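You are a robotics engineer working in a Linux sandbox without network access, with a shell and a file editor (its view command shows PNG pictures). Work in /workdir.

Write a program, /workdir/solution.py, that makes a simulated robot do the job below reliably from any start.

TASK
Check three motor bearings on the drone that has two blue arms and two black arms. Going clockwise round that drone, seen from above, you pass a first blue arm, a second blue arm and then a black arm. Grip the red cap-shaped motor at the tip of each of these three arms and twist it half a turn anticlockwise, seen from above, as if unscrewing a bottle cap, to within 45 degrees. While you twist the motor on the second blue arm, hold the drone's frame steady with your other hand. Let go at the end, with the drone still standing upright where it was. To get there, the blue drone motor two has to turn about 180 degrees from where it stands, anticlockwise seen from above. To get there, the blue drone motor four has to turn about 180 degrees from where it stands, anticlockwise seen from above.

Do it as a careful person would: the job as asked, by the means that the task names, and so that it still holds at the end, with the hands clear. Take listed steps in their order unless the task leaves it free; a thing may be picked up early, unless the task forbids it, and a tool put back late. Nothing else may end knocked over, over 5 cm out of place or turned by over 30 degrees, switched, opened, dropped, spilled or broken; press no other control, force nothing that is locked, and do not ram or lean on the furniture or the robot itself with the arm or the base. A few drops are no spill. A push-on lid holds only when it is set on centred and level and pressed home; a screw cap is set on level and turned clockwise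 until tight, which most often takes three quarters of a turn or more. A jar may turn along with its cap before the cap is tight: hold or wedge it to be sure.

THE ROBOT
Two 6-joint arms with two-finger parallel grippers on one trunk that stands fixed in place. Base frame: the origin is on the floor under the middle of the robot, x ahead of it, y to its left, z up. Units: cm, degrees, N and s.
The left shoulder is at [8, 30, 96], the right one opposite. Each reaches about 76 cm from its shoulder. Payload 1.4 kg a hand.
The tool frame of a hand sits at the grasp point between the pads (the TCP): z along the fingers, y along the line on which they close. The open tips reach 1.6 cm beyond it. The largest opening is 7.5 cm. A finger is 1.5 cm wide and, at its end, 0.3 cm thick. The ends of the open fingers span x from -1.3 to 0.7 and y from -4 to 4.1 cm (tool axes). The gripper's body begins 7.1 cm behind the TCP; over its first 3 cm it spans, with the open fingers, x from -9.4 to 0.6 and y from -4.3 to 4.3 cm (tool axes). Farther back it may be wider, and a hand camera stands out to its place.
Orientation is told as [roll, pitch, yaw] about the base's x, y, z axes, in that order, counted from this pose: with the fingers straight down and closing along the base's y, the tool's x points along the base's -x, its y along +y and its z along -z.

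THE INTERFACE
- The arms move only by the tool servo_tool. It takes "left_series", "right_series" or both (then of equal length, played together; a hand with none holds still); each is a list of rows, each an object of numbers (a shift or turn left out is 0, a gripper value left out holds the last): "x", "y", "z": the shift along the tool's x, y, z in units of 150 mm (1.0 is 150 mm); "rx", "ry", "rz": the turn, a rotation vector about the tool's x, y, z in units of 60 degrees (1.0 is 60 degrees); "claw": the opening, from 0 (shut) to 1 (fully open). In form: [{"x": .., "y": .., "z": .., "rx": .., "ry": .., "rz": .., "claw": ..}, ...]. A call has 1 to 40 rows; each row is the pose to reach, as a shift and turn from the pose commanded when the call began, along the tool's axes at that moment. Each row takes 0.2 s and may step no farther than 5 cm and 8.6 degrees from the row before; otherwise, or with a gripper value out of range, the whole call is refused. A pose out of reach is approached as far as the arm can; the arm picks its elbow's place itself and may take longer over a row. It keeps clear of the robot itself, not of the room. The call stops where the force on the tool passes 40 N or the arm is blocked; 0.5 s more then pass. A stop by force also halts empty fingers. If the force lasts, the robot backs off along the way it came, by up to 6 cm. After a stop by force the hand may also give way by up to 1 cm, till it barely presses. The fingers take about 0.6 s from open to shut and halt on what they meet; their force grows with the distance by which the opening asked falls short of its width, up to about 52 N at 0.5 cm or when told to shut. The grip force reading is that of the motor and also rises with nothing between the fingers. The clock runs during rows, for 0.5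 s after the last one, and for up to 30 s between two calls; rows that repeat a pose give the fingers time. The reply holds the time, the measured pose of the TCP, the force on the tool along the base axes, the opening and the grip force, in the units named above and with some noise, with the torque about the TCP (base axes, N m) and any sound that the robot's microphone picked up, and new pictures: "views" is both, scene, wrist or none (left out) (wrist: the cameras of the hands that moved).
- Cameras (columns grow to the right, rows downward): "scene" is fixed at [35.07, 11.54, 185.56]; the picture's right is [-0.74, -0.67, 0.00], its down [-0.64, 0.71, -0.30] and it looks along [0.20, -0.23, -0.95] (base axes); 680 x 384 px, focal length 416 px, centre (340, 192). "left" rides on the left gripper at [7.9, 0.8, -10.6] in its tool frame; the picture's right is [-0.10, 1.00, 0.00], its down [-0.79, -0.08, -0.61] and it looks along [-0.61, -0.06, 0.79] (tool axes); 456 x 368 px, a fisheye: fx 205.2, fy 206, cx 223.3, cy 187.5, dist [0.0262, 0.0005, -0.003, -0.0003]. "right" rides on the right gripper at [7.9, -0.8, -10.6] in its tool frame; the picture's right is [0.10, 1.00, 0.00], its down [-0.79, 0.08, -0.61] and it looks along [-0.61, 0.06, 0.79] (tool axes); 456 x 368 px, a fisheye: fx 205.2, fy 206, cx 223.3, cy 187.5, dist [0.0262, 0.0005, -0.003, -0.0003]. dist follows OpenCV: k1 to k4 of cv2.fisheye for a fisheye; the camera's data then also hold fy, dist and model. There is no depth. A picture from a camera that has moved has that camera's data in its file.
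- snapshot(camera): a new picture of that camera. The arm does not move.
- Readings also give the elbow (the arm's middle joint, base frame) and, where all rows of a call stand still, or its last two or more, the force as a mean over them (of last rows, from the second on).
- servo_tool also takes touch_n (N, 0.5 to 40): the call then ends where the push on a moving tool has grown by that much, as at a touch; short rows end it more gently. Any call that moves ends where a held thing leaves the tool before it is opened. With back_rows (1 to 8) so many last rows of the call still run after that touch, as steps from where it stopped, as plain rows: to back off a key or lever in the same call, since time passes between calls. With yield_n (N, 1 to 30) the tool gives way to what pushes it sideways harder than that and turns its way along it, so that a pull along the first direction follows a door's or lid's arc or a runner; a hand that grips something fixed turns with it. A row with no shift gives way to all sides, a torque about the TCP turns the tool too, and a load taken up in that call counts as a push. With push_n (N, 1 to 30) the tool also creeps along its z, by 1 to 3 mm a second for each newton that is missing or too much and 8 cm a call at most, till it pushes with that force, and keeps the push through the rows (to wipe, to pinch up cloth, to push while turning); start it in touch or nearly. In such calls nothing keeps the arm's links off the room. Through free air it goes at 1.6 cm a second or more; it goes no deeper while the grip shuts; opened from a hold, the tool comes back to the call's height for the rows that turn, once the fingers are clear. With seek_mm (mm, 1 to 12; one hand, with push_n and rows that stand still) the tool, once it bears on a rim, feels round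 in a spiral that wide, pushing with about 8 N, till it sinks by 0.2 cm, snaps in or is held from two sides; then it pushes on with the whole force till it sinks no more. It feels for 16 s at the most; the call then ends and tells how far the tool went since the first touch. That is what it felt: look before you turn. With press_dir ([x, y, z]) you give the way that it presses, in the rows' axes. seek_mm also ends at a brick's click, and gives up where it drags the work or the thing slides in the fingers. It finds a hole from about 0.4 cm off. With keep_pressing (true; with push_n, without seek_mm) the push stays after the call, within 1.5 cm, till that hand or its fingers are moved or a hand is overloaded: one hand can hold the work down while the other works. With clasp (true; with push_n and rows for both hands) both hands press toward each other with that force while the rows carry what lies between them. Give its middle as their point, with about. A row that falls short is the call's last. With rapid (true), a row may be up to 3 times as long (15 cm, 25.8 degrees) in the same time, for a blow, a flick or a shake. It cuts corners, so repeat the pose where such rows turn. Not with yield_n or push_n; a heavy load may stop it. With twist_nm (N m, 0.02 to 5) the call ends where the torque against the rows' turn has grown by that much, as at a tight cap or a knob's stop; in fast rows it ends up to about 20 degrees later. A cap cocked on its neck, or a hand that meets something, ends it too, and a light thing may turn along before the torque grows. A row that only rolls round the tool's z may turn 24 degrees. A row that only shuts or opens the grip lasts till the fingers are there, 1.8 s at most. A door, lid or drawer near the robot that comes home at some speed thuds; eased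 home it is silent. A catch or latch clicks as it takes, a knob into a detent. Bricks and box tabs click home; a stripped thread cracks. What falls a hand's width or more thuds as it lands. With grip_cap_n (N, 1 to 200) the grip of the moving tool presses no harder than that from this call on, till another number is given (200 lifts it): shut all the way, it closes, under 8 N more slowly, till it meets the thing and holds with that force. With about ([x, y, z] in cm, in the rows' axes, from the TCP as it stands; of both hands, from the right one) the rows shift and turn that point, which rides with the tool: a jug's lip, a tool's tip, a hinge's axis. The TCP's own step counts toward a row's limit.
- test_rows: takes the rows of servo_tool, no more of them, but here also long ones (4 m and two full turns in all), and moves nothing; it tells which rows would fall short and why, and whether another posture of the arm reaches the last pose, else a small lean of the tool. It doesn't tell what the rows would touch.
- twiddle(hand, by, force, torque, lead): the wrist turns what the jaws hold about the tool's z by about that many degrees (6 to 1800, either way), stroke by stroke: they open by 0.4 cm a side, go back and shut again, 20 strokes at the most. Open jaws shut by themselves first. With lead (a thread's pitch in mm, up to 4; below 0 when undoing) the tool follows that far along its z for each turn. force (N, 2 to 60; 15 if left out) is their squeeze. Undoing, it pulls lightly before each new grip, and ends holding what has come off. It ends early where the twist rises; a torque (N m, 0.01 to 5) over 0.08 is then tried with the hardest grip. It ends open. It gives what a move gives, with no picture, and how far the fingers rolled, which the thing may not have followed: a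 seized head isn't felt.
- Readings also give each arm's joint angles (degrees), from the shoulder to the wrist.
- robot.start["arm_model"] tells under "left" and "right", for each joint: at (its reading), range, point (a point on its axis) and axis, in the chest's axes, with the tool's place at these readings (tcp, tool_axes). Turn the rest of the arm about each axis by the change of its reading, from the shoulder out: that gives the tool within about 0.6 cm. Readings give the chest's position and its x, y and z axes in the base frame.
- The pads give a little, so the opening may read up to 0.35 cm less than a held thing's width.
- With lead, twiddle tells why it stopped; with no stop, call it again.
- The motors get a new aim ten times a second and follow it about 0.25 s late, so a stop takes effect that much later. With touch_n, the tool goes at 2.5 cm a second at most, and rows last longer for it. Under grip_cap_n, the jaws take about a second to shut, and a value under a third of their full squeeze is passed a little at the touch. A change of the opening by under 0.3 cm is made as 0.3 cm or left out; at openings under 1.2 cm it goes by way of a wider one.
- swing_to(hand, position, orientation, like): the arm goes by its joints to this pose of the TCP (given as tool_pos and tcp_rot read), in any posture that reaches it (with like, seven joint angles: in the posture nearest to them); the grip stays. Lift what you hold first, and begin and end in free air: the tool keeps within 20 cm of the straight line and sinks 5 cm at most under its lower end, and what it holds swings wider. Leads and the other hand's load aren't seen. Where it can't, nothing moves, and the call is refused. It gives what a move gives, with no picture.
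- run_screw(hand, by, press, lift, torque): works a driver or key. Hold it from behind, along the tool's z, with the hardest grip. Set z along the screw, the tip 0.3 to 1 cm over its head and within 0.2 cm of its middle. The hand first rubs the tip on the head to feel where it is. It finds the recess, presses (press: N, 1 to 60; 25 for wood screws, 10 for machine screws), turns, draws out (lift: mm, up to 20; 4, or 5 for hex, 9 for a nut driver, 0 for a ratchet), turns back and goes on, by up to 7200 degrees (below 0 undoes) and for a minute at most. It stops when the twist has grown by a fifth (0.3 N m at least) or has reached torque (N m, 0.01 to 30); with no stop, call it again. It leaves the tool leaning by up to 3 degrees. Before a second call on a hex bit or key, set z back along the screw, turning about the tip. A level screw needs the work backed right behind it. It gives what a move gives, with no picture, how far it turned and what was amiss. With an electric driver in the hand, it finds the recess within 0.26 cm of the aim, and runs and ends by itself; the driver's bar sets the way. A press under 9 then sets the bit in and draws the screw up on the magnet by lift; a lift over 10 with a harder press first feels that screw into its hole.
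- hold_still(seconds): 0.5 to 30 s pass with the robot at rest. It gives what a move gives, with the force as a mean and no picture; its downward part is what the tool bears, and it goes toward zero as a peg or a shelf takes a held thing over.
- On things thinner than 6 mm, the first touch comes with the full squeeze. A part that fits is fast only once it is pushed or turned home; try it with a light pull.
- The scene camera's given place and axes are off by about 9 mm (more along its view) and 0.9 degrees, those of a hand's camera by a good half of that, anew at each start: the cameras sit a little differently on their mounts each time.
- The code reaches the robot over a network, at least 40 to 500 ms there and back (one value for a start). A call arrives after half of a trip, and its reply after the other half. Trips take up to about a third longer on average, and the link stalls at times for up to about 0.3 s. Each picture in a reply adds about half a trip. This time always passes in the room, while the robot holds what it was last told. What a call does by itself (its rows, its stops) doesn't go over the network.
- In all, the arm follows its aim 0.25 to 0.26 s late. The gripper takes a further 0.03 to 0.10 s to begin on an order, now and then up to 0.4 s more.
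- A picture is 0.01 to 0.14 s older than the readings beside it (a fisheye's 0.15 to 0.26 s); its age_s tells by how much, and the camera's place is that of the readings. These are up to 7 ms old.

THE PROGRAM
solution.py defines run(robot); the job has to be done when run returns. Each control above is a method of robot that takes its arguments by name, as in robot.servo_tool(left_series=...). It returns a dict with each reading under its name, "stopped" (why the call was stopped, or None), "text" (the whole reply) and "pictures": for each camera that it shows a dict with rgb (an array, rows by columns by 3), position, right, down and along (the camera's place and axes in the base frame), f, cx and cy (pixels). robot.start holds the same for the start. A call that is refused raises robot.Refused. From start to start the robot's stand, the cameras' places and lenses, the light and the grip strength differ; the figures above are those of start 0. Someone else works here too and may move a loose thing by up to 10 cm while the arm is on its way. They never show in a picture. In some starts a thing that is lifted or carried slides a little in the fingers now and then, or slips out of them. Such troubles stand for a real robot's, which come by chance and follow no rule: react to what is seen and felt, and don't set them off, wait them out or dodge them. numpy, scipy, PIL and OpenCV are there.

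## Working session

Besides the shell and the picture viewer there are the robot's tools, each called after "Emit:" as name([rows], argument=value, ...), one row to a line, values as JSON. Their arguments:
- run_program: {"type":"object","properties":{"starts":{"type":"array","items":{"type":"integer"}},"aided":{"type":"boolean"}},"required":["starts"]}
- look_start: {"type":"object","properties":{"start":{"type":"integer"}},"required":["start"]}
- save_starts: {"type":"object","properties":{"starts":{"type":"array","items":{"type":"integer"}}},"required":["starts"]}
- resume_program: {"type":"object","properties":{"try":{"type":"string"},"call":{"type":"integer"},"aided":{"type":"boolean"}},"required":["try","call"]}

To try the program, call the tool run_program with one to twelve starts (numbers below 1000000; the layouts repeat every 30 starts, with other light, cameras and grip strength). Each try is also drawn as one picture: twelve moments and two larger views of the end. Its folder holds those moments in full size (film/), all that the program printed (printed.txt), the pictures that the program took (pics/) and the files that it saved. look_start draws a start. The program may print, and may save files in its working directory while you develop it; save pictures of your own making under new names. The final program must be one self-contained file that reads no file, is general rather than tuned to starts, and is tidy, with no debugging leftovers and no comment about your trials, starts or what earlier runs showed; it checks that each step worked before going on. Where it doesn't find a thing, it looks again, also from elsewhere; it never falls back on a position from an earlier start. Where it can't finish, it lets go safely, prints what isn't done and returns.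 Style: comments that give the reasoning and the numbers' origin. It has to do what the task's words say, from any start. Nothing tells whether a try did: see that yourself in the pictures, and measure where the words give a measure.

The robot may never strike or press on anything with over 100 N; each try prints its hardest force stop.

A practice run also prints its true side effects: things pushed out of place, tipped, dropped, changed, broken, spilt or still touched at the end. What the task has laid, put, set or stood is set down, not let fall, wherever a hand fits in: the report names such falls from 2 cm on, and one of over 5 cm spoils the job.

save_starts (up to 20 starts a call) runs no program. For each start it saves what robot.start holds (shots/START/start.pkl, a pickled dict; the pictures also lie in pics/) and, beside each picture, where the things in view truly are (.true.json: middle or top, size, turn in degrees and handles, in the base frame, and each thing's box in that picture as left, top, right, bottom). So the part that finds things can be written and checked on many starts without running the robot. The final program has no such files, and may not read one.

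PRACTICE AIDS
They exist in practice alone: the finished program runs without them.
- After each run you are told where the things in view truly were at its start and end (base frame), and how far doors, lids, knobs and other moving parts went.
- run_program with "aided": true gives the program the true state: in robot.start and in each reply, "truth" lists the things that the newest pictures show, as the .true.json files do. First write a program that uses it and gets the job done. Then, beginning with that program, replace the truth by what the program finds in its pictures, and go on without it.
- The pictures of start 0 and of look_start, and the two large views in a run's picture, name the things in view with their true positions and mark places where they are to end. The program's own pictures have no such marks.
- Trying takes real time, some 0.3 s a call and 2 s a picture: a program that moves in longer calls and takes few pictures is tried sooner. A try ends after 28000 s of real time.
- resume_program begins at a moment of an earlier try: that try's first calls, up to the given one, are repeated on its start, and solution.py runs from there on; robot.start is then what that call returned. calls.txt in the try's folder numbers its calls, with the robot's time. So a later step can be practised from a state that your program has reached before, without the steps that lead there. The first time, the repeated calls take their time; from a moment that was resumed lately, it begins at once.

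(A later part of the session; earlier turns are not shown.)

Emit:
run_program(starts=[439563,258176,514002,782554,150631,175954,961168,661913,198702,483452,711097,160816])

```text
start 439563: the program ran to its end; ended at 280 s after 141 calls; force stops 0; side effects: none; picture: runs/024_start439563/film.png
truly, at the start (base frame, cm): blue-armed drone middle [64.4, -2.8, 88.0], turned -90.0 degrees; blue drone motor one middle [41.7, -10.1, 90.8], turned to -0.0 degrees (shut 0.0, open 360.0); blue drone motor two middle [56.0, 16.2, 88.2], turned to 0.0 degrees (shut 0.0, open 360.0); blue drone motor four middle [72.7, -21.4, 92.7], turned to -0.0 degrees (shut 0.0, open 360.0); long usb cable middle [54.8, 33.1, 77.9]; two-pin plug middle [55.0, -32.7, 76.7], turned -86.0 degrees; adapter cord middle [55.0, -24.4, 76.6]; small battery red lead middle [56.5, 31.4, 76.4]; small battery black lead middle [56.9, 31.3, 76.5]; short usb cable middle [57.8, 32.3, 77.5]; green-label battery middle [59.8, 25.2, 77.5], turned 168.0 degrees; slim battery middle [56.6, 17.9, 77.7], turned 168.0 degrees; small battery plug middle [60.5, 32.8, 76.4], turned -96.0 degrees; big battery middle [59.5, 20.6, 77.8], turned 162.0 degrees; short cable small plug middle [54.0, 45.9, 76.3], turned 0.0 degrees; small battery middle [61.7, 28.7, 77.0], turned 174.0 degrees
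truly, at the end (base frame, cm): blue-armed drone middle [64.5, -2.6, 88.0], turned -91.0 degrees; blue drone motor one middle [41.7, -9.6, 90.8], turned to 184.4 degrees (shut 0.0, open 360.0); blue drone motor two middle [56.4, 16.5, 88.2], turned to 177.7 degrees (shut 0.0, open 360.0); blue drone motor four middle [72.5, -21.4, 92.7], turned to 177.2 degrees (shut 0.0, open 360.0); skid drone motor three middle [65.9, -28.2, 90.1], turned to 0.0 degrees (shut 0.0, open 360.0); long usb cable middle [54.8, 33.1, 77.9]; two-pin plug middle [55.0, -32.7, 76.7], turned -86.0 degrees; silver-nut propeller middle [64.4, 10.5, 92.2], turned -90.0 degrees; adapter cord middle [55.0, -24.4, 76.6]; black drone motor one middle [64.4, 10.5, 90.0], turned to -0.0 degrees (shut 0.0, open 360.0); short usb cable middle [57.8, 32.3, 77.5]; small battery red lead middle [56.5, 31.4, 76.4]; small battery black lead middle [56.9, 31.3, 76.5]; green-label battery middle [59.8, 25.2, 77.5], turned 168.0 degrees; slim battery middle [56.6, 17.9, 77.7], turned 168.0 degrees; big battery middle [59.5, 20.6, 77.8], turned 162.0 degrees
truly, parts that move: blue drone motor one turns from 0 (shut) to 360 (open) degrees: -0 at the start, -0 to 184.4 on the way, 184.4 at the end; blue drone motor two turns from 0 (shut) to 360 (open) degrees: 0 at the start, -0.1 to 177.7 on the way, 177.7 at the end; blue drone motor four turns from 0 (shut) to 360 (open) degrees: -0 at the start, -0.3 to 177.2 on the way, 177.2 at the end; skid drone motor three turns from 0 (shut) to 360 (open) degrees: 0 at the start, 0 to 0 on the way, 0 at the end; printer power key slides from 0 (shut) to 2 (open) mm: -0 at the start, -0 to -0 on the way, -0 at the end; black drone motor one turns from 0 (shut) to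 360 (open) degrees: -0 at the start, -0 to -0 on the way, -0 at the end; skid drone motor one turns from 0 (shut) to 360 (open) degrees: 0 at the start, 0 to 0 on the way, 0 at the end; black drone motor two turns from 0 (shut) to 360 (open) degrees: -0 at the start, -0 to -0 on the way, -0 at the end
Motor on the first blue arm: turned by 180 degrees.
Motor on the second blue arm: turned by 181 degrees.
Motor on the black arm: turned by 180 degrees.

start 258176: the program ran to its end; ended at 282 s after 169 calls; force stops 0; side effects: none; picture: runs/024_start258176/film.png
truly, at the start (base frame, cm): blue-armed drone middle [64.4, -2.8, 88.0], turned -90.0 degrees; blue drone motor one middle [41.7, -10.1, 90.8], turned to -0.0 degrees (shut 0.0, open 360.0); blue drone motor two middle [56.0, 16.2, 88.2], turned to 0.0 degrees (shut 0.0, open 360.0); blue drone motor four middle [72.7, -21.4, 92.7], turned to -0.0 degrees (shut 0.0, open 360.0); long usb cable middle [54.8, 33.1, 77.9]; two-pin plug middle [55.0, -32.7, 76.7], turned -86.0 degrees; adapter cord middle [55.0, -24.4, 76.6]; small battery red lead middle [56.5, 31.4, 76.4]; small battery black lead middle [56.9, 31.3, 76.5]; short usb cable middle [57.8, 32.3, 77.5]; green-label battery middle [59.8, 25.2, 77.5], turned 168.0 degrees; slim battery middle [56.6, 17.9, 77.7], turned 168.0 degrees; small battery plug middle [60.5, 32.8, 76.4], turned -96.0 degrees; big battery middle [59.5, 20.6, 77.8], turned 162.0 degrees; short cable small plug middle [54.0, 45.9, 76.3], turned 0.0 degrees; small battery middle [61.7, 28.7, 77.0], turned 174.0 degrees
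truly, at the end (base frame, cm): blue-armed drone middle [64.2, -3.1, 88.0], turned -91.0 degrees; blue drone motor one middle [41.5, -10.2, 90.8], turned to 183.6 degrees (shut 0.0, open 360.0); blue drone motor two middle [56.1, 15.9, 88.2], turned to 176.4 degrees (shut 0.0, open 360.0); blue drone motor four middle [72.4, -21.8, 92.7], turned to 166.9 degrees (shut 0.0, open 360.0); skid drone motor three middle [65.9, -28.2, 90.1], turned to 0.0 degrees (shut 0.0, open 360.0); long usb cable middle [54.8, 33.1, 77.9]; silver-nut propeller middle [64.4, 10.5, 92.2], turned -90.0 degrees; short usb cable middle [57.8, 32.3, 77.5]; black drone motor one middle [64.4, 10.5, 90.0], turned to -0.0 degrees (shut 0.0, open 360.0); small battery red lead middle [56.5, 31.4, 76.4]; small battery black lead middle [56.9, 31.3, 76.5]; two-pin plug middle [55.0, -32.7, 76.7], turned -86.0 degrees; green-label battery middle [59.8, 25.2, 77.5], turned 168.0 degrees; slim battery middle [56.6, 17.9, 77.7], turned 168.0 degrees; adapter cord middle [55.0, -24.4, 76.6]; big battery middle [59.5, 20.6, 77.8], turned 162.0 degrees
truly, parts that move: blue drone motor one turns from 0 (shut) to 360 (open) degrees: -0 at the start, -0 to 183.6 on the way, 183.6 at the end; blue drone motor two turns from 0 (shut) to 360 (open) degrees: 0 at the start, -0.6 to 176.4 on the way, 176.4 at the end; blue drone motor four turns from 0 (shut) to 360 (open) degrees: -0 at the start, -1.5 to 166.9 on the way, 166.9 at the end; skid drone motor three turns from 0 (shut) to 360 (open) degrees: 0 at the start, 0 to 0 on the way, 0 at the end; black drone motor one turns from 0 (shut) to 360 (open) degrees: -0 at the start, -0 to -0 on the way, -0 at the end; skid drone motor one turns from 0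 (shut) to 360 (open) degrees: 0 at the start, 0 to 0 on the way, 0 at the end; black drone motor two turns from 0 (shut) to 360 (open) degrees: -0 at the start, -0 to -0 on the way, -0 at the end
Motor on the first blue arm: turned by 180 degrees.
Motor on the second blue arm: turned by 180 degrees.
Motor on the black arm: turned by 180 degrees.

start 514002: the program ran to its end; ended at 287 s after 147 calls; force stops 0; side effects: none; picture: runs/024_start514002/film.png
truly, at the start (base frame, cm): blue-armed drone middle [69.4, -2.8, 88.0], turned -90.0 degrees; blue drone motor one middle [46.7, -10.1, 90.8], turned to -0.0 degrees (shut 0.0, open 360.0); blue drone motor two middle [61.0, 16.2, 88.2], turned to 0.0 degrees (shut 0.0, open 360.0); blue drone motor four middle [77.7, -21.4, 92.7], turned to -0.0 degrees (shut 0.0, open 360.0); long usb cable middle [59.8, 33.1, 77.9]; two-pin plug middle [60.0, -32.7, 76.7], turned -86.0 degrees; adapter cord middle [60.0, -24.4, 76.6]; small battery red lead middle [61.5, 31.4, 76.4]; small battery black lead middle [61.9, 31.3, 76.5]; short usb cable middle [62.8, 32.3, 77.5]; slim battery middle [61.6, 17.9, 77.7], turned 168.0 degrees; long cable small plug middle [55.0, 48.9, 76.3], turned 0.0 degrees; green-label battery middle [64.8, 25.2, 77.5], turned 168.0 degrees; short cable small plug middle [59.0, 45.9, 76.3], turned 0.0 degrees; grey battery plug middle [58.3, -12.6, 76.4], turned -177.0 degrees; big battery middle [64.5, 20.6, 77.8], turned 162.0 degrees
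truly, at the end (base frame, cm): blue-armed drone middle [69.6, -2.6, 88.0], turned -90.0 degrees; blue drone motor one middle [46.9, -10.0, 90.8], turned to 180.5 degrees (shut 0.0, open 360.0); blue drone motor two middle [61.1, 16.4, 88.2], turned to 177.6 degrees (shut 0.0, open 360.0); blue drone motor four middle [77.9, -21.2, 92.7], turned to 168.5 degrees (shut 0.0, open 360.0); skid drone motor three middle [70.9, -28.2, 90.1], turned to 0.0 degrees (shut 0.0, open 360.0); two-pin plug middle [60.0, -32.7, 76.7], turned -86.0 degrees; adapter cord middle [60.0, -24.4, 76.6]; long usb cable middle [59.8, 33.1, 77.9]; silver-nut propeller middle [69.4, 10.4, 92.2], turned -90.0 degrees; short usb cable middle [62.8, 32.3, 77.5]; small battery red lead middle [61.5, 31.4, 76.4]; small battery black lead middle [61.9, 31.3, 76.5]; black drone motor one middle [69.4, 10.4, 90.0], turned to -0.0 degrees (shut 0.0, open 360.0); grey battery plug middle [58.3, -12.6, 76.4], turned -177.0 degrees; mains adapter middle [68.4, -28.2, 77.5], turned 136.0 degrees; slim battery middle [61.6, 17.9, 77.7], turned 168.0 degrees
truly, parts that move: blue drone motor one turns from 0 (shut) to 360 (open) degrees: -0 at the start, -0 to 180.5 on the way, 180.5 at the end; blue drone motor two turns from 0 (shut) to 360 (open) degrees: 0 at the start, -0.6 to 177.6 on the way, 177.6 at the end; blue drone motor four turns from 0 (shut) to 360 (open) degrees: -0 at the start, -2.7 to 168.5 on the way, 168.5 at the end; skid drone motor three turns from 0 (shut) to 360 (open) degrees: 0 at the start, 0 to 0 on the way, 0 at the end; printer power key slides from 0 (shut) to 2 (open) mm: -0 at the start, -0 to -0 on the way, -0 at the end; black drone motor one turns from 0 (shut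) to 360 (open) degrees: -0 at the start, -0 to -0 on the way, -0 at the end; skid drone motor one turns from 0 (shut) to 360 (open) degrees: 0 at the start, 0 to 0 on the way, 0 at the end; black drone motor two turns from 0 (shut) to 360 (open) degrees: -0 at the start, -0 to -0 on the way, -0 at the end
Motor on the first blue arm: turned by 180 degrees.
Motor on the second blue arm: turned by 180 degrees.
Motor on the black arm: turned by 180 degrees.

start 782554: the program ran to its end; ended at 270 s after 151 calls; force stops 0; side effects: none; picture: runs/024_start782554/film.png
truly, at the start (base frame, cm): blue-armed drone middle [69.4, -2.8, 88.0], turned -90.0 degrees; blue drone motor one middle [46.7, -10.1, 90.8], turned to -0.0 degrees (shut 0.0, open 360.0); blue drone motor two middle [61.0, 16.2, 88.2], turned to 0.0 degrees (shut 0.0, open 360.0); blue drone motor four middle [77.7, -21.4, 92.7], turned to -0.0 degrees (shut 0.0, open 360.0); long usb cable middle [59.8, 33.1, 77.9]; two-pin plug middle [60.0, -32.7, 76.7], turned -86.0 degrees; adapter cord middle [60.0, -24.4, 76.6]; small battery red lead middle [61.5, 31.4, 76.4]; small battery black lead middle [61.9, 31.3, 76.5]; short usb cable middle [62.8, 32.3, 77.5]; slim battery middle [61.6, 17.9, 77.7], turned 168.0 degrees; long cable small plug middle [55.0, 48.9, 76.3], turned 0.0 degrees; green-label battery middle [64.8, 25.2, 77.5], turned 168.0 degrees; short cable small plug middle [59.0, 45.9, 76.3], turned 0.0 degrees; grey battery plug middle [58.3, -12.6, 76.4], turned -177.0 degrees; big battery middle [64.5, 20.6, 77.8], turned 162.0 degrees
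truly, at the end (base frame, cm): blue-armed drone middle [69.3, -3.1, 88.0], turned -91.0 degrees; blue drone motor one middle [46.5, -10.1, 90.8], turned to 185.0 degrees (shut 0.0, open 360.0); blue drone motor two middle [61.2, 16.0, 88.2], turned to 182.2 degrees (shut 0.0, open 360.0); blue drone motor four middle [77.3, -21.8, 92.7], turned to 171.7 degrees (shut 0.0, open 360.0); long usb cable middle [59.8, 33.1, 77.9]; skid drone motor three middle [70.9, -28.2, 90.1], turned to 0.0 degrees (shut 0.0, open 360.0); short usb cable middle [62.8, 32.3, 77.5]; small battery red lead middle [61.5, 31.4, 76.4]; small battery black lead middle [61.9, 31.3, 76.5]; silver-nut propeller middle [69.4, 10.5, 92.2], turned -90.0 degrees; green-label battery middle [64.8, 25.2, 77.5], turned 168.0 degrees; slim battery middle [61.6, 17.9, 77.7], turned 168.0 degrees; black drone motor one middle [69.4, 10.5, 90.0], turned to -0.0 degrees (shut 0.0, open 360.0); two-pin plug middle [60.0, -32.7, 76.7], turned -86.0 degrees; big battery middle [64.5, 20.6, 77.8], turned 162.0 degrees; adapter cord middle [60.0, -24.4, 76.6]
truly, parts that move: blue drone motor one turns from 0 (shut) to 360 (open) degrees: -0 at the start, -0 to 185 on the way, 185 at the end; blue drone motor two turns from 0 (shut) to 360 (open) degrees: 0 at the start, 0 to 182.2 on the way, 182.2 at the end; blue drone motor four turns from 0 (shut) to 360 (open) degrees: -0 at the start, -0.8 to 171.7 on the way, 171.7 at the end; skid drone motor three turns from 0 (shut) to 360 (open) degrees: 0 at the start, 0 to 0 on the way, 0 at the end; black drone motor one turns from 0 (shut) to 360 (open) degrees: -0 at the start, -0 to -0 on the way, -0 at the end; skid drone motor one turns from 0 (shut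) to 360 (open) degrees: 0 at the start, 0 to 0 on the way, 0 at the end; black drone motor two turns from 0 (shut) to 360 (open) degrees: -0 at the start, -0 to -0 on the way, -0 at the end
Motor on the first blue arm: turned by 180 degrees.
Motor on the second blue arm: turned by 180 degrees.
Motor on the black arm: turned by 180 degrees.

start 150631: the program ran to its end; ended at 273 s after 153 calls; force stops 0; side effects: none; picture: runs/024_start150631/film.png
truly, at the start (base frame, cm): blue-armed drone middle [64.4, 2.2, 88.0], turned -90.0 degrees; blue drone motor one middle [41.7, -5.1, 90.8], turned to -0.0 degrees (shut 0.0, open 360.0); blue drone motor two middle [56.0, 21.2, 88.2], turned to 0.0 degrees (shut 0.0, open 360.0); blue drone motor four middle [72.7, -16.4, 92.7], turned to -0.0 degrees (shut 0.0, open 360.0); two-pin plug middle [55.0, -27.7, 76.7], turned -86.0 degrees; long usb cable middle [54.8, 38.1, 77.9]; slim battery middle [56.6, 22.9, 77.7], turned 168.0 degrees; adapter cord middle [55.0, -19.4, 76.6]; small battery black lead middle [56.9, 36.3, 76.5]; short usb cable middle [57.8, 37.3, 77.5]; big battery middle [59.5, 25.6, 77.8], turned 162.0 degrees; green-label battery middle [59.8, 30.2, 77.5], turned 168.0 degrees; blue battery middle [57.0, 19.4, 77.3], turned 176.0 degrees; small battery middle [61.7, 33.7, 77.0], turned 174.0 degrees; small battery plug middle [60.5, 37.8, 76.4], turned -96.0 degrees; mains adapter middle [63.4, -23.2, 77.5], turned 136.0 degrees
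truly, at the end (base frame, cm): blue-armed drone middle [64.1, 2.1, 88.0], turned -90.0 degrees; blue drone motor one middle [41.4, -5.2, 90.8], turned to 180.9 degrees (shut 0.0, open 360.0); blue drone motor two middle [55.8, 21.1, 88.2], turned to 174.8 degrees (shut 0.0, open 360.0); blue drone motor four middle [72.4, -16.5, 92.7], turned to 169.1 degrees (shut 0.0, open 360.0); skid drone motor three middle [65.9, -23.2, 90.1], turned to 0.0 degrees (shut 0.0, open 360.0); silver-nut propeller middle [64.4, 15.5, 92.2], turned -90.0 degrees; black drone motor one middle [64.4, 15.5, 90.0], turned to -0.0 degrees (shut 0.0, open 360.0); two-pin plug middle [55.0, -27.7, 76.7], turned -86.0 degrees; long usb cable middle [54.8, 38.1, 77.9]; adapter cord middle [55.0, -19.4, 76.6]; slim battery middle [56.6, 22.9, 77.7], turned 168.0 degrees; big battery middle [59.5, 25.6, 77.8], turned 162.0 degrees; short usb cable middle [57.8, 37.3, 77.5]; green-label battery middle [59.8, 30.2, 77.5], turned 168.0 degrees; small battery red lead middle [56.5, 36.4, 76.4]; small battery black lead middle [56.9, 36.3, 76.5]
truly, parts that move: blue drone motor one turns from 0 (shut) to 360 (open) degrees: -0 at the start, -0 to 180.9 on the way, 180.9 at the end; blue drone motor two turns from 0 (shut) to 360 (open) degrees: 0 at the start, 0 to 174.8 on the way, 174.8 at the end; blue drone motor four turns from 0 (shut) to 360 (open) degrees: -0 at the start, -0.3 to 169.1 on the way, 169.1 at the end; skid drone motor three turns from 0 (shut) to 360 (open) degrees: 0 at the start, 0 to 0 on the way, 0 at the end; printer power key slides from 0 (shut) to 2 (open) mm: -0 at the start, -0 to -0 on the way, -0 at the end; black drone motor one turns from 0 (shut) to 360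 (open) degrees: -0 at the start, -0 to -0 on the way, -0 at the end; printer preheat key slides from 0 (shut) to 2 (open) mm: -0 at the start, -0 to -0 on the way, -0 at the end; skid drone motor one turns from 0 (shut) to 360 (open) degrees: 0 at the start, 0 to 0 on the way, 0 at the end
Motor on the first blue arm: turned by 179 degrees.
Motor on the second blue arm: turned by 178 degrees.
Motor on the black arm: turned by 177 degrees.

start 175954: the program ran to its end; ended at 314 s after 153 calls; force stops 0; side effects: none; picture: runs/024_start175954/film.png
truly, at the start (base frame, cm): blue-armed drone middle [69.4, -2.8, 88.0], turned -90.0 degrees; blue drone motor one middle [46.7, -10.1, 90.8], turned to -0.0 degrees (shut 0.0, open 360.0); blue drone motor two middle [61.0, 16.2, 88.2], turned to 0.0 degrees (shut 0.0, open 360.0); blue drone motor four middle [77.7, -21.4, 92.7], turned to -0.0 degrees (shut 0.0, open 360.0); long usb cable middle [59.8, 33.1, 77.9]; two-pin plug middle [60.0, -32.7, 76.7], turned -86.0 degrees; adapter cord middle [60.0, -24.4, 76.6]; small battery red lead middle [61.5, 31.4, 76.4]; small battery black lead middle [61.9, 31.3, 76.5]; short usb cable middle [62.8, 32.3, 77.5]; slim battery middle [61.6, 17.9, 77.7], turned 168.0 degrees; long cable small plug middle [55.0, 48.9, 76.3], turned 0.0 degrees; green-label battery middle [64.8, 25.2, 77.5], turned 168.0 degrees; short cable small plug middle [59.0, 45.9, 76.3], turned 0.0 degrees; grey battery plug middle [58.3, -12.6, 76.4], turned -177.0 degrees; big battery middle [64.5, 20.6, 77.8], turned 162.0 degrees
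truly, at the end (base frame, cm): blue-armed drone middle [69.3, -2.9, 88.0], turned -91.0 degrees; blue drone motor one middle [46.6, -10.0, 90.8], turned to 184.5 degrees (shut 0.0, open 360.0); blue drone motor two middle [61.1, 16.2, 88.2], turned to 183.9 degrees (shut 0.0, open 360.0); blue drone motor four middle [77.4, -21.6, 92.7], turned to 171.6 degrees (shut 0.0, open 360.0); long usb cable middle [59.8, 33.1, 77.9]; skid drone motor three middle [70.9, -28.2, 90.1], turned to 0.0 degrees (shut 0.0, open 360.0); short usb cable middle [62.8, 32.3, 77.5]; small battery red lead middle [61.5, 31.4, 76.4]; small battery black lead middle [61.9, 31.3, 76.5]; silver-nut propeller middle [69.4, 10.5, 92.2], turned -90.0 degrees; green-label battery middle [64.8, 25.2, 77.5], turned 168.0 degrees; slim battery middle [61.6, 17.9, 77.7], turned 168.0 degrees; black drone motor one middle [69.4, 10.5, 90.0], turned to -0.0 degrees (shut 0.0, open 360.0); big battery middle [64.5, 20.6, 77.8], turned 162.0 degrees; two-pin plug middle [60.0, -32.7, 76.7], turned -86.0 degrees; small battery plug middle [65.5, 32.8, 76.4], turned -96.0 degrees
truly, parts that move: blue drone motor one turns from 0 (shut) to 360 (open) degrees: -0 at the start, -0 to 184.5 on the way, 184.5 at the end; blue drone motor two turns from 0 (shut) to 360 (open) degrees: 0 at the start, -0.3 to 183.9 on the way, 183.9 at the end; blue drone motor four turns from 0 (shut) to 360 (open) degrees: -0 at the start, -1.5 to 171.6 on the way, 171.6 at the end; skid drone motor three turns from 0 (shut) to 360 (open) degrees: 0 at the start, 0 to 0 on the way, 0 at the end; black drone motor one turns from 0 (shut) to 360 (open) degrees: -0 at the start, -0 to -0 on the way, -0 at the end; skid drone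 motor one turns from 0 (shut) to 360 (open) degrees: 0 at the start, 0 to 0 on the way, 0 at the end; black drone motor two turns from 0 (shut) to 360 (open) degrees: -0 at the start, -0 to -0 on the way, -0 at the end
Motor on the first blue arm: turned by 180 degrees.
Motor on the second blue arm: turned by 180 degrees.
Motor on the black arm: turned by 180 degrees.

start 961168: the program ran to its end; ended at 255 s after 161 calls; force stops 0; side effects: none; picture: runs/024_start961168/film.png
truly, at the start (base frame, cm): blue-armed drone middle [64.4, -2.8, 88.0], turned -90.0 degrees; blue drone motor one middle [41.7, -10.1, 90.8], turned to -0.0 degrees (shut 0.0, open 360.0); blue drone motor two middle [56.0, 16.2, 88.2], turned to 0.0 degrees (shut 0.0, open 360.0); blue drone motor four middle [72.7, -21.4, 92.7], turned to -0.0 degrees (shut 0.0, open 360.0); long usb cable middle [54.8, 33.1, 77.9]; two-pin plug middle [55.0, -32.7, 76.7], turned -86.0 degrees; adapter cord middle [55.0, -24.4, 76.6]; small battery red lead middle [56.5, 31.4, 76.4]; small battery black lead middle [56.9, 31.3, 76.5]; short usb cable middle [57.8, 32.3, 77.5]; slim battery middle [56.6, 17.9, 77.7], turned 168.0 degrees; green-label battery middle [59.8, 25.2, 77.5], turned 168.0 degrees; big battery middle [59.5, 20.6, 77.8], turned 162.0 degrees; small battery plug middle [60.5, 32.8, 76.4], turned -96.0 degrees; small battery middle [61.7, 28.7, 77.0], turned 174.0 degrees; short cable small plug middle [54.0, 45.9, 76.3], turned 0.0 degrees
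truly, at the end (base frame, cm): blue-armed drone middle [64.6, -2.8, 88.0], turned -90.0 degrees; blue drone motor one middle [42.0, -10.3, 90.8], turned to 182.5 degrees (shut 0.0, open 360.0); blue drone motor two middle [56.1, 16.1, 88.2], turned to 176.4 degrees (shut 0.0, open 360.0); blue drone motor four middle [73.0, -21.3, 92.7], turned to 171.3 degrees (shut 0.0, open 360.0); skid drone motor three middle [65.9, -28.2, 90.1], turned to 0.0 degrees (shut 0.0, open 360.0); two-pin plug middle [55.0, -32.7, 76.7], turned -86.0 degrees; adapter cord middle [55.0, -24.4, 76.6]; long usb cable middle [54.8, 33.1, 77.9]; silver-nut propeller middle [64.4, 10.5, 92.2], turned -90.0 degrees; black drone motor one middle [64.4, 10.5, 90.0], turned to -0.0 degrees (shut 0.0, open 360.0); short usb cable middle [57.8, 32.3, 77.5]; small battery red lead middle [56.5, 31.4, 76.4]; small battery black lead middle [56.9, 31.3, 76.5]; mains adapter middle [63.4, -28.2, 77.5], turned 136.0 degrees; green-label battery middle [59.8, 25.2, 77.5], turned 168.0 degrees; slim battery middle [56.6, 17.9, 77.7], turned 168.0 degrees
truly, parts that move: blue drone motor one turns from 0 (shut) to 360 (open) degrees: -0 at the start, -0 to 182.5 on the way, 182.5 at the end; blue drone motor two turns from 0 (shut) to 360 (open) degrees: 0 at the start, -0.1 to 176.4 on the way, 176.4 at the end; blue drone motor four turns from 0 (shut) to 360 (open) degrees: -0 at the start, -0.1 to 171.3 on the way, 171.3 at the end; skid drone motor three turns from 0 (shut) to 360 (open) degrees: 0 at the start, 0 to 0 on the way, 0 at the end; printer power key slides from 0 (shut) to 2 (open) mm: -0 at the start, -0 to -0 on the way, -0 at the end; black drone motor one turns from 0 (shut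) to 360 (open) degrees: -0 at the start, -0 to -0 on the way, -0 at the end; skid drone motor one turns from 0 (shut) to 360 (open) degrees: 0 at the start, 0 to 0 on the way, 0 at the end; black drone motor two turns from 0 (shut) to 360 (open) degrees: -0 at the start, -0 to -0 on the way, -0 at the end
Motor on the first blue arm: turned by 180 degrees.
Motor on the second blue arm: turned by 181 degrees.
Motor on the black arm: turned by 179 degrees.

start 661913: the program ran to its end; ended at 311 s after 155 calls; force stops 0; side effects: none; picture: runs/024_start661913/film.png
truly, at the start (base frame, cm): blue-armed drone middle [64.4, -2.8, 88.0], turned -90.0 degrees; blue drone motor one middle [41.7, -10.1, 90.8], turned to -0.0 degrees (shut 0.0, open 360.0); blue drone motor two middle [56.0, 16.2, 88.2], turned to 0.0 degrees (shut 0.0, open 360.0); blue drone motor four middle [72.7, -21.4, 92.7], turned to -0.0 degrees (shut 0.0, open 360.0); long usb cable middle [54.8, 33.1, 77.9]; two-pin plug middle [55.0, -32.7, 76.7], turned -86.0 degrees; adapter cord middle [55.0, -24.4, 76.6]; small battery red lead middle [56.5, 31.4, 76.4]; small battery black lead middle [56.9, 31.3, 76.5]; short usb cable middle [57.8, 32.3, 77.5]; green-label battery middle [59.8, 25.2, 77.5], turned 168.0 degrees; slim battery middle [56.6, 17.9, 77.7], turned 168.0 degrees; small battery plug middle [60.5, 32.8, 76.4], turned -96.0 degrees; big battery middle [59.5, 20.6, 77.8], turned 162.0 degrees; short cable small plug middle [54.0, 45.9, 76.3], turned 0.0 degrees; long cable small plug middle [50.0, 48.9, 76.3], turned 0.0 degrees
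truly, at the end (base frame, cm): blue-armed drone middle [64.0, -3.1, 88.0], turned -92.0 degrees; blue drone motor one middle [41.1, -9.8, 90.8], turned to 185.2 degrees (shut 0.0, open 360.0); blue drone motor two middle [56.2, 16.1, 88.2], turned to 176.7 degrees (shut 0.0, open 360.0); blue drone motor four middle [71.8, -21.9, 92.7], turned to 174.4 degrees (shut 0.0, open 360.0); skid drone motor three middle [65.9, -28.3, 90.1], turned to 0.0 degrees (shut 0.0, open 360.0); long usb cable middle [54.8, 33.1, 77.9]; silver-nut propeller middle [64.4, 10.5, 92.2], turned -90.0 degrees; black drone motor one middle [64.4, 10.5, 90.0], turned to -0.0 degrees (shut 0.0, open 360.0); two-pin plug middle [55.0, -32.7, 76.7], turned -86.0 degrees; short usb cable middle [57.8, 32.3, 77.5]; small battery red lead middle [56.5, 31.4, 76.4]; adapter cord middle [55.0, -24.4, 76.6]; small battery black lead middle [56.9, 31.3, 76.5]; green-label battery middle [59.8, 25.2, 77.5], turned 168.0 degrees; slim battery middle [56.6, 17.9, 77.7], turned 168.0 degrees; big battery middle [59.5, 20.6, 77.8], turned 162.0 degrees
truly, parts that move: blue drone motor one turns from 0 (shut) to 360 (open) degrees: -0 at the start, -0 to 185.2 on the way, 185.2 at the end; blue drone motor two turns from 0 (shut) to 360 (open) degrees: 0 at the start, 0 to 176.7 on the way, 176.7 at the end; blue drone motor four turns from 0 (shut) to 360 (open) degrees: -0 at the start, -0.5 to 174.4 on the way, 174.4 at the end; skid drone motor three turns from 0 (shut) to 360 (open) degrees: 0 at the start, 0 to 0 on the way, 0 at the end; printer power key slides from 0 (shut) to 2 (open) mm: -0 at the start, -0 to -0 on the way, -0 at the end; black drone motor one turns from 0 (shut) to 360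 (open) degrees: -0 at the start, -0 to -0 on the way, -0 at the end; skid drone motor one turns from 0 (shut) to 360 (open) degrees: 0 at the start, 0 to 0 on the way, 0 at the end; black drone motor two turns from 0 (shut) to 360 (open) degrees: -0 at the start, -0 to -0 on the way, -0 at the end
Motor on the first blue arm: turned by 178 degrees.
Motor on the second blue arm: turned by 180 degrees.
Motor on the black arm: turned by 179 degrees.

start 198702: the program ran to its end; ended at 256 s after 155 calls; force stops 0; side effects: none; picture: runs/024_start198702/film.png
truly, at the start (base frame, cm): blue-armed drone middle [69.4, -2.8, 88.0], turned -90.0 degrees; blue drone motor one middle [46.7, -10.1, 90.8], turned to -0.0 degrees (shut 0.0, open 360.0); blue drone motor two middle [61.0, 16.2, 88.2], turned to 0.0 degrees (shut 0.0, open 360.0); blue drone motor four middle [77.7, -21.4, 92.7], turned to -0.0 degrees (shut 0.0, open 360.0); long usb cable middle [59.8, 33.1, 77.9]; two-pin plug middle [60.0, -32.7, 76.7], turned -86.0 degrees; adapter cord middle [60.0, -24.4, 76.6]; small battery red lead middle [61.5, 31.4, 76.4]; small battery black lead middle [61.9, 31.3, 76.5]; short usb cable middle [62.8, 32.3, 77.5]; slim battery middle [61.6, 17.9, 77.7], turned 168.0 degrees; long cable small plug middle [55.0, 48.9, 76.3], turned 0.0 degrees; green-label battery middle [64.8, 25.2, 77.5], turned 168.0 degrees; short cable small plug middle [59.0, 45.9, 76.3], turned 0.0 degrees; grey battery plug middle [58.3, -12.6, 76.4], turned -177.0 degrees; big battery middle [64.5, 20.6, 77.8], turned 162.0 degrees
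truly, at the end (base frame, cm): blue-armed drone middle [69.5, -2.6, 88.0], turned -89.0 degrees; blue drone motor one middle [47.0, -10.1, 90.8], turned to 180.3 degrees (shut 0.0, open 360.0); blue drone motor two middle [61.0, 16.3, 88.2], turned to 176.7 degrees (shut 0.0, open 360.0); blue drone motor four middle [78.0, -21.1, 92.7], turned to 171.1 degrees (shut 0.0, open 360.0); skid drone motor three middle [70.9, -28.2, 90.1], turned to 0.0 degrees (shut 0.0, open 360.0); two-pin plug middle [60.0, -32.7, 76.7], turned -86.0 degrees; adapter cord middle [60.0, -24.4, 76.6]; long usb cable middle [59.8, 33.1, 77.9]; silver-nut propeller middle [69.4, 10.5, 92.2], turned -90.0 degrees; short usb cable middle [62.8, 32.3, 77.5]; small battery red lead middle [61.5, 31.4, 76.4]; small battery black lead middle [61.9, 31.3, 76.5]; black drone motor one middle [69.4, 10.5, 90.0], turned to -0.0 degrees (shut 0.0, open 360.0); mains adapter middle [68.4, -28.2, 77.5], turned 136.0 degrees; grey battery plug middle [58.3, -12.6, 76.4], turned -177.0 degrees; slim battery middle [61.6, 17.9, 77.7], turned 168.0 degrees
truly, parts that move: blue drone motor one turns from 0 (shut) to 360 (open) degrees: -0 at the start, -0 to 180.3 on the way, 180.3 at the end; blue drone motor two turns from 0 (shut) to 360 (open) degrees: 0 at the start, -0.9 to 176.7 on the way, 176.7 at the end; blue drone motor four turns from 0 (shut) to 360 (open) degrees: -0 at the start, -0.4 to 171.1 on the way, 171.1 at the end; skid drone motor three turns from 0 (shut) to 360 (open) degrees: 0 at the start, 0 to 0 on the way, 0 at the end; printer power key slides from 0 (shut) to 2 (open) mm: -0 at the start, -0 to -0 on the way, -0 at the end; black drone motor one turns from 0 (shut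) to 360 (open) degrees: -0 at the start, -0 to -0 on the way, -0 at the end; skid drone motor one turns from 0 (shut) to 360 (open) degrees: 0 at the start, 0 to 0 on the way, 0 at the end; black drone motor two turns from 0 (shut) to 360 (open) degrees: -0 at the start, -0 to -0 on the way, -0 at the end
Motor on the first blue arm: turned by 180 degrees.
Motor on the second blue arm: turned by 180 degrees.
Motor on the black arm: turned by 180 degrees.

start 483452: the program ran to its end; ended at 260 s after 153 calls; force stops 0; side effects: none; picture: runs/024_start483452/film.png
truly, at the start (base frame, cm): blue-armed drone middle [64.4, -7.8, 88.0], turned -90.0 degrees; blue drone motor one middle [41.7, -15.1, 90.8], turned to -0.0 degrees (shut 0.0, open 360.0); blue drone motor two middle [56.0, 11.2, 88.2], turned to 0.0 degrees (shut 0.0, open 360.0); blue drone motor four middle [72.7, -26.4, 92.7], turned to -0.0 degrees (shut 0.0, open 360.0); long usb cable middle [54.8, 28.1, 77.9]; adapter cord middle [55.0, -29.4, 76.6]; two-pin plug middle [55.0, -37.7, 76.7], turned -86.0 degrees; small battery red lead middle [56.5, 26.4, 76.4]; long cable small plug middle [50.0, 43.9, 76.3], turned 0.0 degrees; small battery black lead middle [56.9, 26.3, 76.5]; short usb cable middle [57.8, 27.3, 77.5]; short cable small plug middle [54.0, 40.9, 76.3], turned 0.0 degrees; grey battery plug middle [53.3, -17.6, 76.4], turned -177.0 degrees; small battery plug middle [60.5, 27.8, 76.4], turned -96.0 degrees; green-label battery middle [59.8, 20.2, 77.5], turned 168.0 degrees; grey battery black lead middle [53.8, -12.4, 76.6]
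truly, at the end (base frame, cm): blue-armed drone middle [64.1, -8.1, 88.0], turned -92.0 degrees; blue drone motor one middle [41.3, -14.7, 90.8], turned to 186.3 degrees (shut 0.0, open 360.0); blue drone motor two middle [56.4, 11.1, 88.2], turned to 178.5 degrees (shut 0.0, open 360.0); blue drone motor four middle [71.9, -26.9, 92.7], turned to 169.0 degrees (shut 0.0, open 360.0); skid drone motor three middle [65.9, -33.2, 90.1], turned to 0.0 degrees (shut 0.0, open 360.0); long usb cable middle [54.8, 28.1, 77.9]; short usb cable middle [57.8, 27.3, 77.5]; small battery red lead middle [56.5, 26.4, 76.4]; small battery black lead middle [56.9, 26.3, 76.5]; adapter cord middle [55.0, -29.4, 76.6]; two-pin plug middle [55.0, -37.7, 76.7], turned -86.0 degrees; small battery plug middle [60.5, 27.8, 76.4], turned -96.0 degrees; green-label battery middle [59.8, 20.2, 77.5], turned 168.0 degrees; small battery middle [61.7, 23.7, 77.0], turned 174.0 degrees; silver-nut propeller middle [64.4, 5.5, 92.2], turned -90.0 degrees; grey battery plug middle [53.3, -17.6, 76.4], turned -177.0 degrees
truly, parts that move: blue drone motor one turns from 0 (shut) to 360 (open) degrees: -0 at the start, -0 to 186.3 on the way, 186.3 at the end; blue drone motor two turns from 0 (shut) to 360 (open) degrees: 0 at the start, -0.2 to 178.5 on the way, 178.5 at the end; blue drone motor four turns from 0 (shut) to 360 (open) degrees: -0 at the start, -0.2 to 169 on the way, 169 at the end; skid drone motor three turns from 0 (shut) to 360 (open) degrees: 0 at the start, 0 to 0 on the way, 0 at the end; skid drone motor one turns from 0 (shut) to 360 (open) degrees: 0 at the start, 0 to 0 on the way, 0 at the end; black drone motor two turns from 0 (shut) to 360 (open) degrees: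 -0 at the start, -0 to -0 on the way, -0 at the end; black drone motor one turns from 0 (shut) to 360 (open) degrees: -0 at the start, -0 to -0 on the way, -0 at the end
Motor on the first blue arm: turned by 180 degrees.
Motor on the second blue arm: turned by 181 degrees.
Motor on the black arm: turned by 180 degrees.

start 711097: the program ran to its end; ended at 255 s after 149 calls; force stops 0; side effects: none; picture: runs/024_start711097/film.png
truly, at the start (base frame, cm): blue-armed drone middle [64.4, -2.8, 88.0], turned -90.0 degrees; blue drone motor one middle [41.7, -10.1, 90.8], turned to -0.0 degrees (shut 0.0, open 360.0); blue drone motor two middle [56.0, 16.2, 88.2], turned to 0.0 degrees (shut 0.0, open 360.0); blue drone motor four middle [72.7, -21.4, 92.7], turned to -0.0 degrees (shut 0.0, open 360.0); long usb cable middle [54.8, 33.1, 77.9]; two-pin plug middle [55.0, -32.7, 76.7], turned -86.0 degrees; adapter cord middle [55.0, -24.4, 76.6]; small battery red lead middle [56.5, 31.4, 76.4]; small battery black lead middle [56.9, 31.3, 76.5]; short usb cable middle [57.8, 32.3, 77.5]; slim battery middle [56.6, 17.9, 77.7], turned 168.0 degrees; green-label battery middle [59.8, 25.2, 77.5], turned 168.0 degrees; small battery plug middle [60.5, 32.8, 76.4], turned -96.0 degrees; big battery middle [59.5, 20.6, 77.8], turned 162.0 degrees; short cable small plug middle [54.0, 45.9, 76.3], turned 0.0 degrees; small battery middle [61.7, 28.7, 77.0], turned 174.0 degrees
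truly, at the end (base frame, cm): blue-armed drone middle [64.2, -3.2, 88.0], turned -90.0 degrees; blue drone motor one middle [41.5, -10.3, 90.8], turned to 181.5 degrees (shut 0.0, open 360.0); blue drone motor two middle [56.0, 15.9, 88.2], turned to 170.5 degrees (shut 0.0, open 360.0); blue drone motor four middle [72.3, -21.8, 92.7], turned to 172.0 degrees (shut 0.0, open 360.0); skid drone motor three middle [65.9, -28.2, 90.1], turned to 0.0 degrees (shut 0.0, open 360.0); long usb cable middle [54.8, 33.1, 77.9]; silver-nut propeller middle [64.4, 10.5, 92.2], turned -90.0 degrees; two-pin plug middle [55.0, -32.7, 76.7], turned -86.0 degrees; black drone motor one middle [64.4, 10.5, 90.0], turned to -0.0 degrees (shut 0.0, open 360.0); adapter cord middle [55.0, -24.4, 76.6]; short usb cable middle [57.8, 32.3, 77.5]; small battery red lead middle [56.5, 31.4, 76.4]; small battery black lead middle [56.9, 31.3, 76.5]; green-label battery middle [59.8, 25.2, 77.5], turned 168.0 degrees; slim battery middle [56.6, 17.9, 77.7], turned 168.0 degrees; big battery middle [59.5, 20.6, 77.8], turned 162.0 degrees
truly, parts that move: blue drone motor one turns from 0 (shut) to 360 (open) degrees: -0 at the start, -0 to 181.5 on the way, 181.5 at the end; blue drone motor two turns from 0 (shut) to 360 (open) degrees: 0 at the start, -2.8 to 170.5 on the way, 170.5 at the end; blue drone motor four turns from 0 (shut) to 360 (open) degrees: -0 at the start, -0.4 to 172.1 on the way, 172 at the end; skid drone motor three turns from 0 (shut) to 360 (open) degrees: 0 at the start, 0 to 0 on the way, 0 at the end; printer power key slides from 0 (shut) to 2 (open) mm: -0 at the start, -0 to -0 on the way, -0 at the end; black drone motor one turns from 0 (shut) to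 360 (open) degrees: -0 at the start, -0 to -0 on the way, -0 at the end; skid drone motor one turns from 0 (shut) to 360 (open) degrees: 0 at the start, 0 to 0 on the way, 0 at the end; black drone motor two turns from 0 (shut) to 360 (open) degrees: -0 at the start, -0 to -0 on the way, -0 at the end
Motor on the first blue arm: turned by 179 degrees.
Motor on the second blue arm: turned by 180 degrees.
Motor on the black arm: turned by 178 degrees.

start 160816: the program ran to its end; ended at 261 s after 167 calls; force stops 0; side effects: none; picture: runs/024_start160816/film.png
truly, at the start (base frame, cm): blue-armed drone middle [69.4, -2.8, 88.0], turned -90.0 degrees; blue drone motor one middle [46.7, -10.1, 90.8], turned to -0.0 degrees (shut 0.0, open 360.0); blue drone motor two middle [61.0, 16.2, 88.2], turned to 0.0 degrees (shut 0.0, open 360.0); blue drone motor four middle [77.7, -21.4, 92.7], turned to -0.0 degrees (shut 0.0, open 360.0); long usb cable middle [59.8, 33.1, 77.9]; two-pin plug middle [60.0, -32.7, 76.7], turned -86.0 degrees; adapter cord middle [60.0, -24.4, 76.6]; small battery red lead middle [61.5, 31.4, 76.4]; small battery black lead middle [61.9, 31.3, 76.5]; short usb cable middle [62.8, 32.3, 77.5]; long cable small plug middle [55.0, 48.9, 76.3], turned 0.0 degrees; slim battery middle [61.6, 17.9, 77.7], turned 168.0 degrees; short cable small plug middle [59.0, 45.9, 76.3], turned 0.0 degrees; green-label battery middle [64.8, 25.2, 77.5], turned 168.0 degrees; small battery plug middle [65.5, 32.8, 76.4], turned -96.0 degrees; grey battery plug middle [58.3, -12.6, 76.4], turned -177.0 degrees
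truly, at the end (base frame, cm): blue-armed drone middle [69.4, -3.1, 88.0], turned -90.0 degrees; blue drone motor one middle [46.7, -10.2, 90.8], turned to 182.7 degrees (shut 0.0, open 360.0); blue drone motor two middle [61.2, 16.0, 88.2], turned to 180.1 degrees (shut 0.0, open 360.0); blue drone motor four middle [77.6, -21.7, 92.7], turned to 173.6 degrees (shut 0.0, open 360.0); skid drone motor three middle [70.9, -28.2, 90.1], turned to 0.0 degrees (shut 0.0, open 360.0); long usb cable middle [59.8, 33.1, 77.9]; short usb cable middle [62.8, 32.3, 77.5]; small battery red lead middle [61.5, 31.4, 76.4]; small battery black lead middle [61.9, 31.3, 76.5]; silver-nut propeller middle [69.4, 10.5, 92.2], turned -90.0 degrees; black drone motor one middle [69.4, 10.5, 90.0], turned to -0.0 degrees (shut 0.0, open 360.0); two-pin plug middle [60.0, -32.7, 76.7], turned -86.0 degrees; green-label battery middle [64.8, 25.2, 77.5], turned 168.0 degrees; slim battery middle [61.6, 17.9, 77.7], turned 168.0 degrees; adapter cord middle [60.0, -24.4, 76.6]; big battery middle [64.5, 20.6, 77.8], turned 162.0 degrees
truly, parts that move: blue drone motor one turns from 0 (shut) to 360 (open) degrees: -0 at the start, -0 to 182.7 on the way, 182.7 at the end; blue drone motor two turns from 0 (shut) to 360 (open) degrees: 0 at the start, -3.4 to 180.1 on the way, 180.1 at the end; blue drone motor four turns from 0 (shut) to 360 (open) degrees: -0 at the start, -0.1 to 173.6 on the way, 173.6 at the end; skid drone motor three turns from 0 (shut) to 360 (open) degrees: 0 at the start, 0 to 0 on the way, 0 at the end; black drone motor one turns from 0 (shut) to 360 (open) degrees: -0 at the start, -0 to -0 on the way, -0 at the end; skid drone motor one turns from 0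 (shut) to 360 (open) degrees: 0 at the start, 0 to 0 on the way, 0 at the end; black drone motor two turns from 0 (shut) to 360 (open) degrees: -0 at the start, -0 to -0 on the way, -0 at the end
Motor on the first blue arm: turned by 181 degrees.
Motor on the second blue arm: turned by 180 degrees.
Motor on the black arm: turned by 180 degrees.
```

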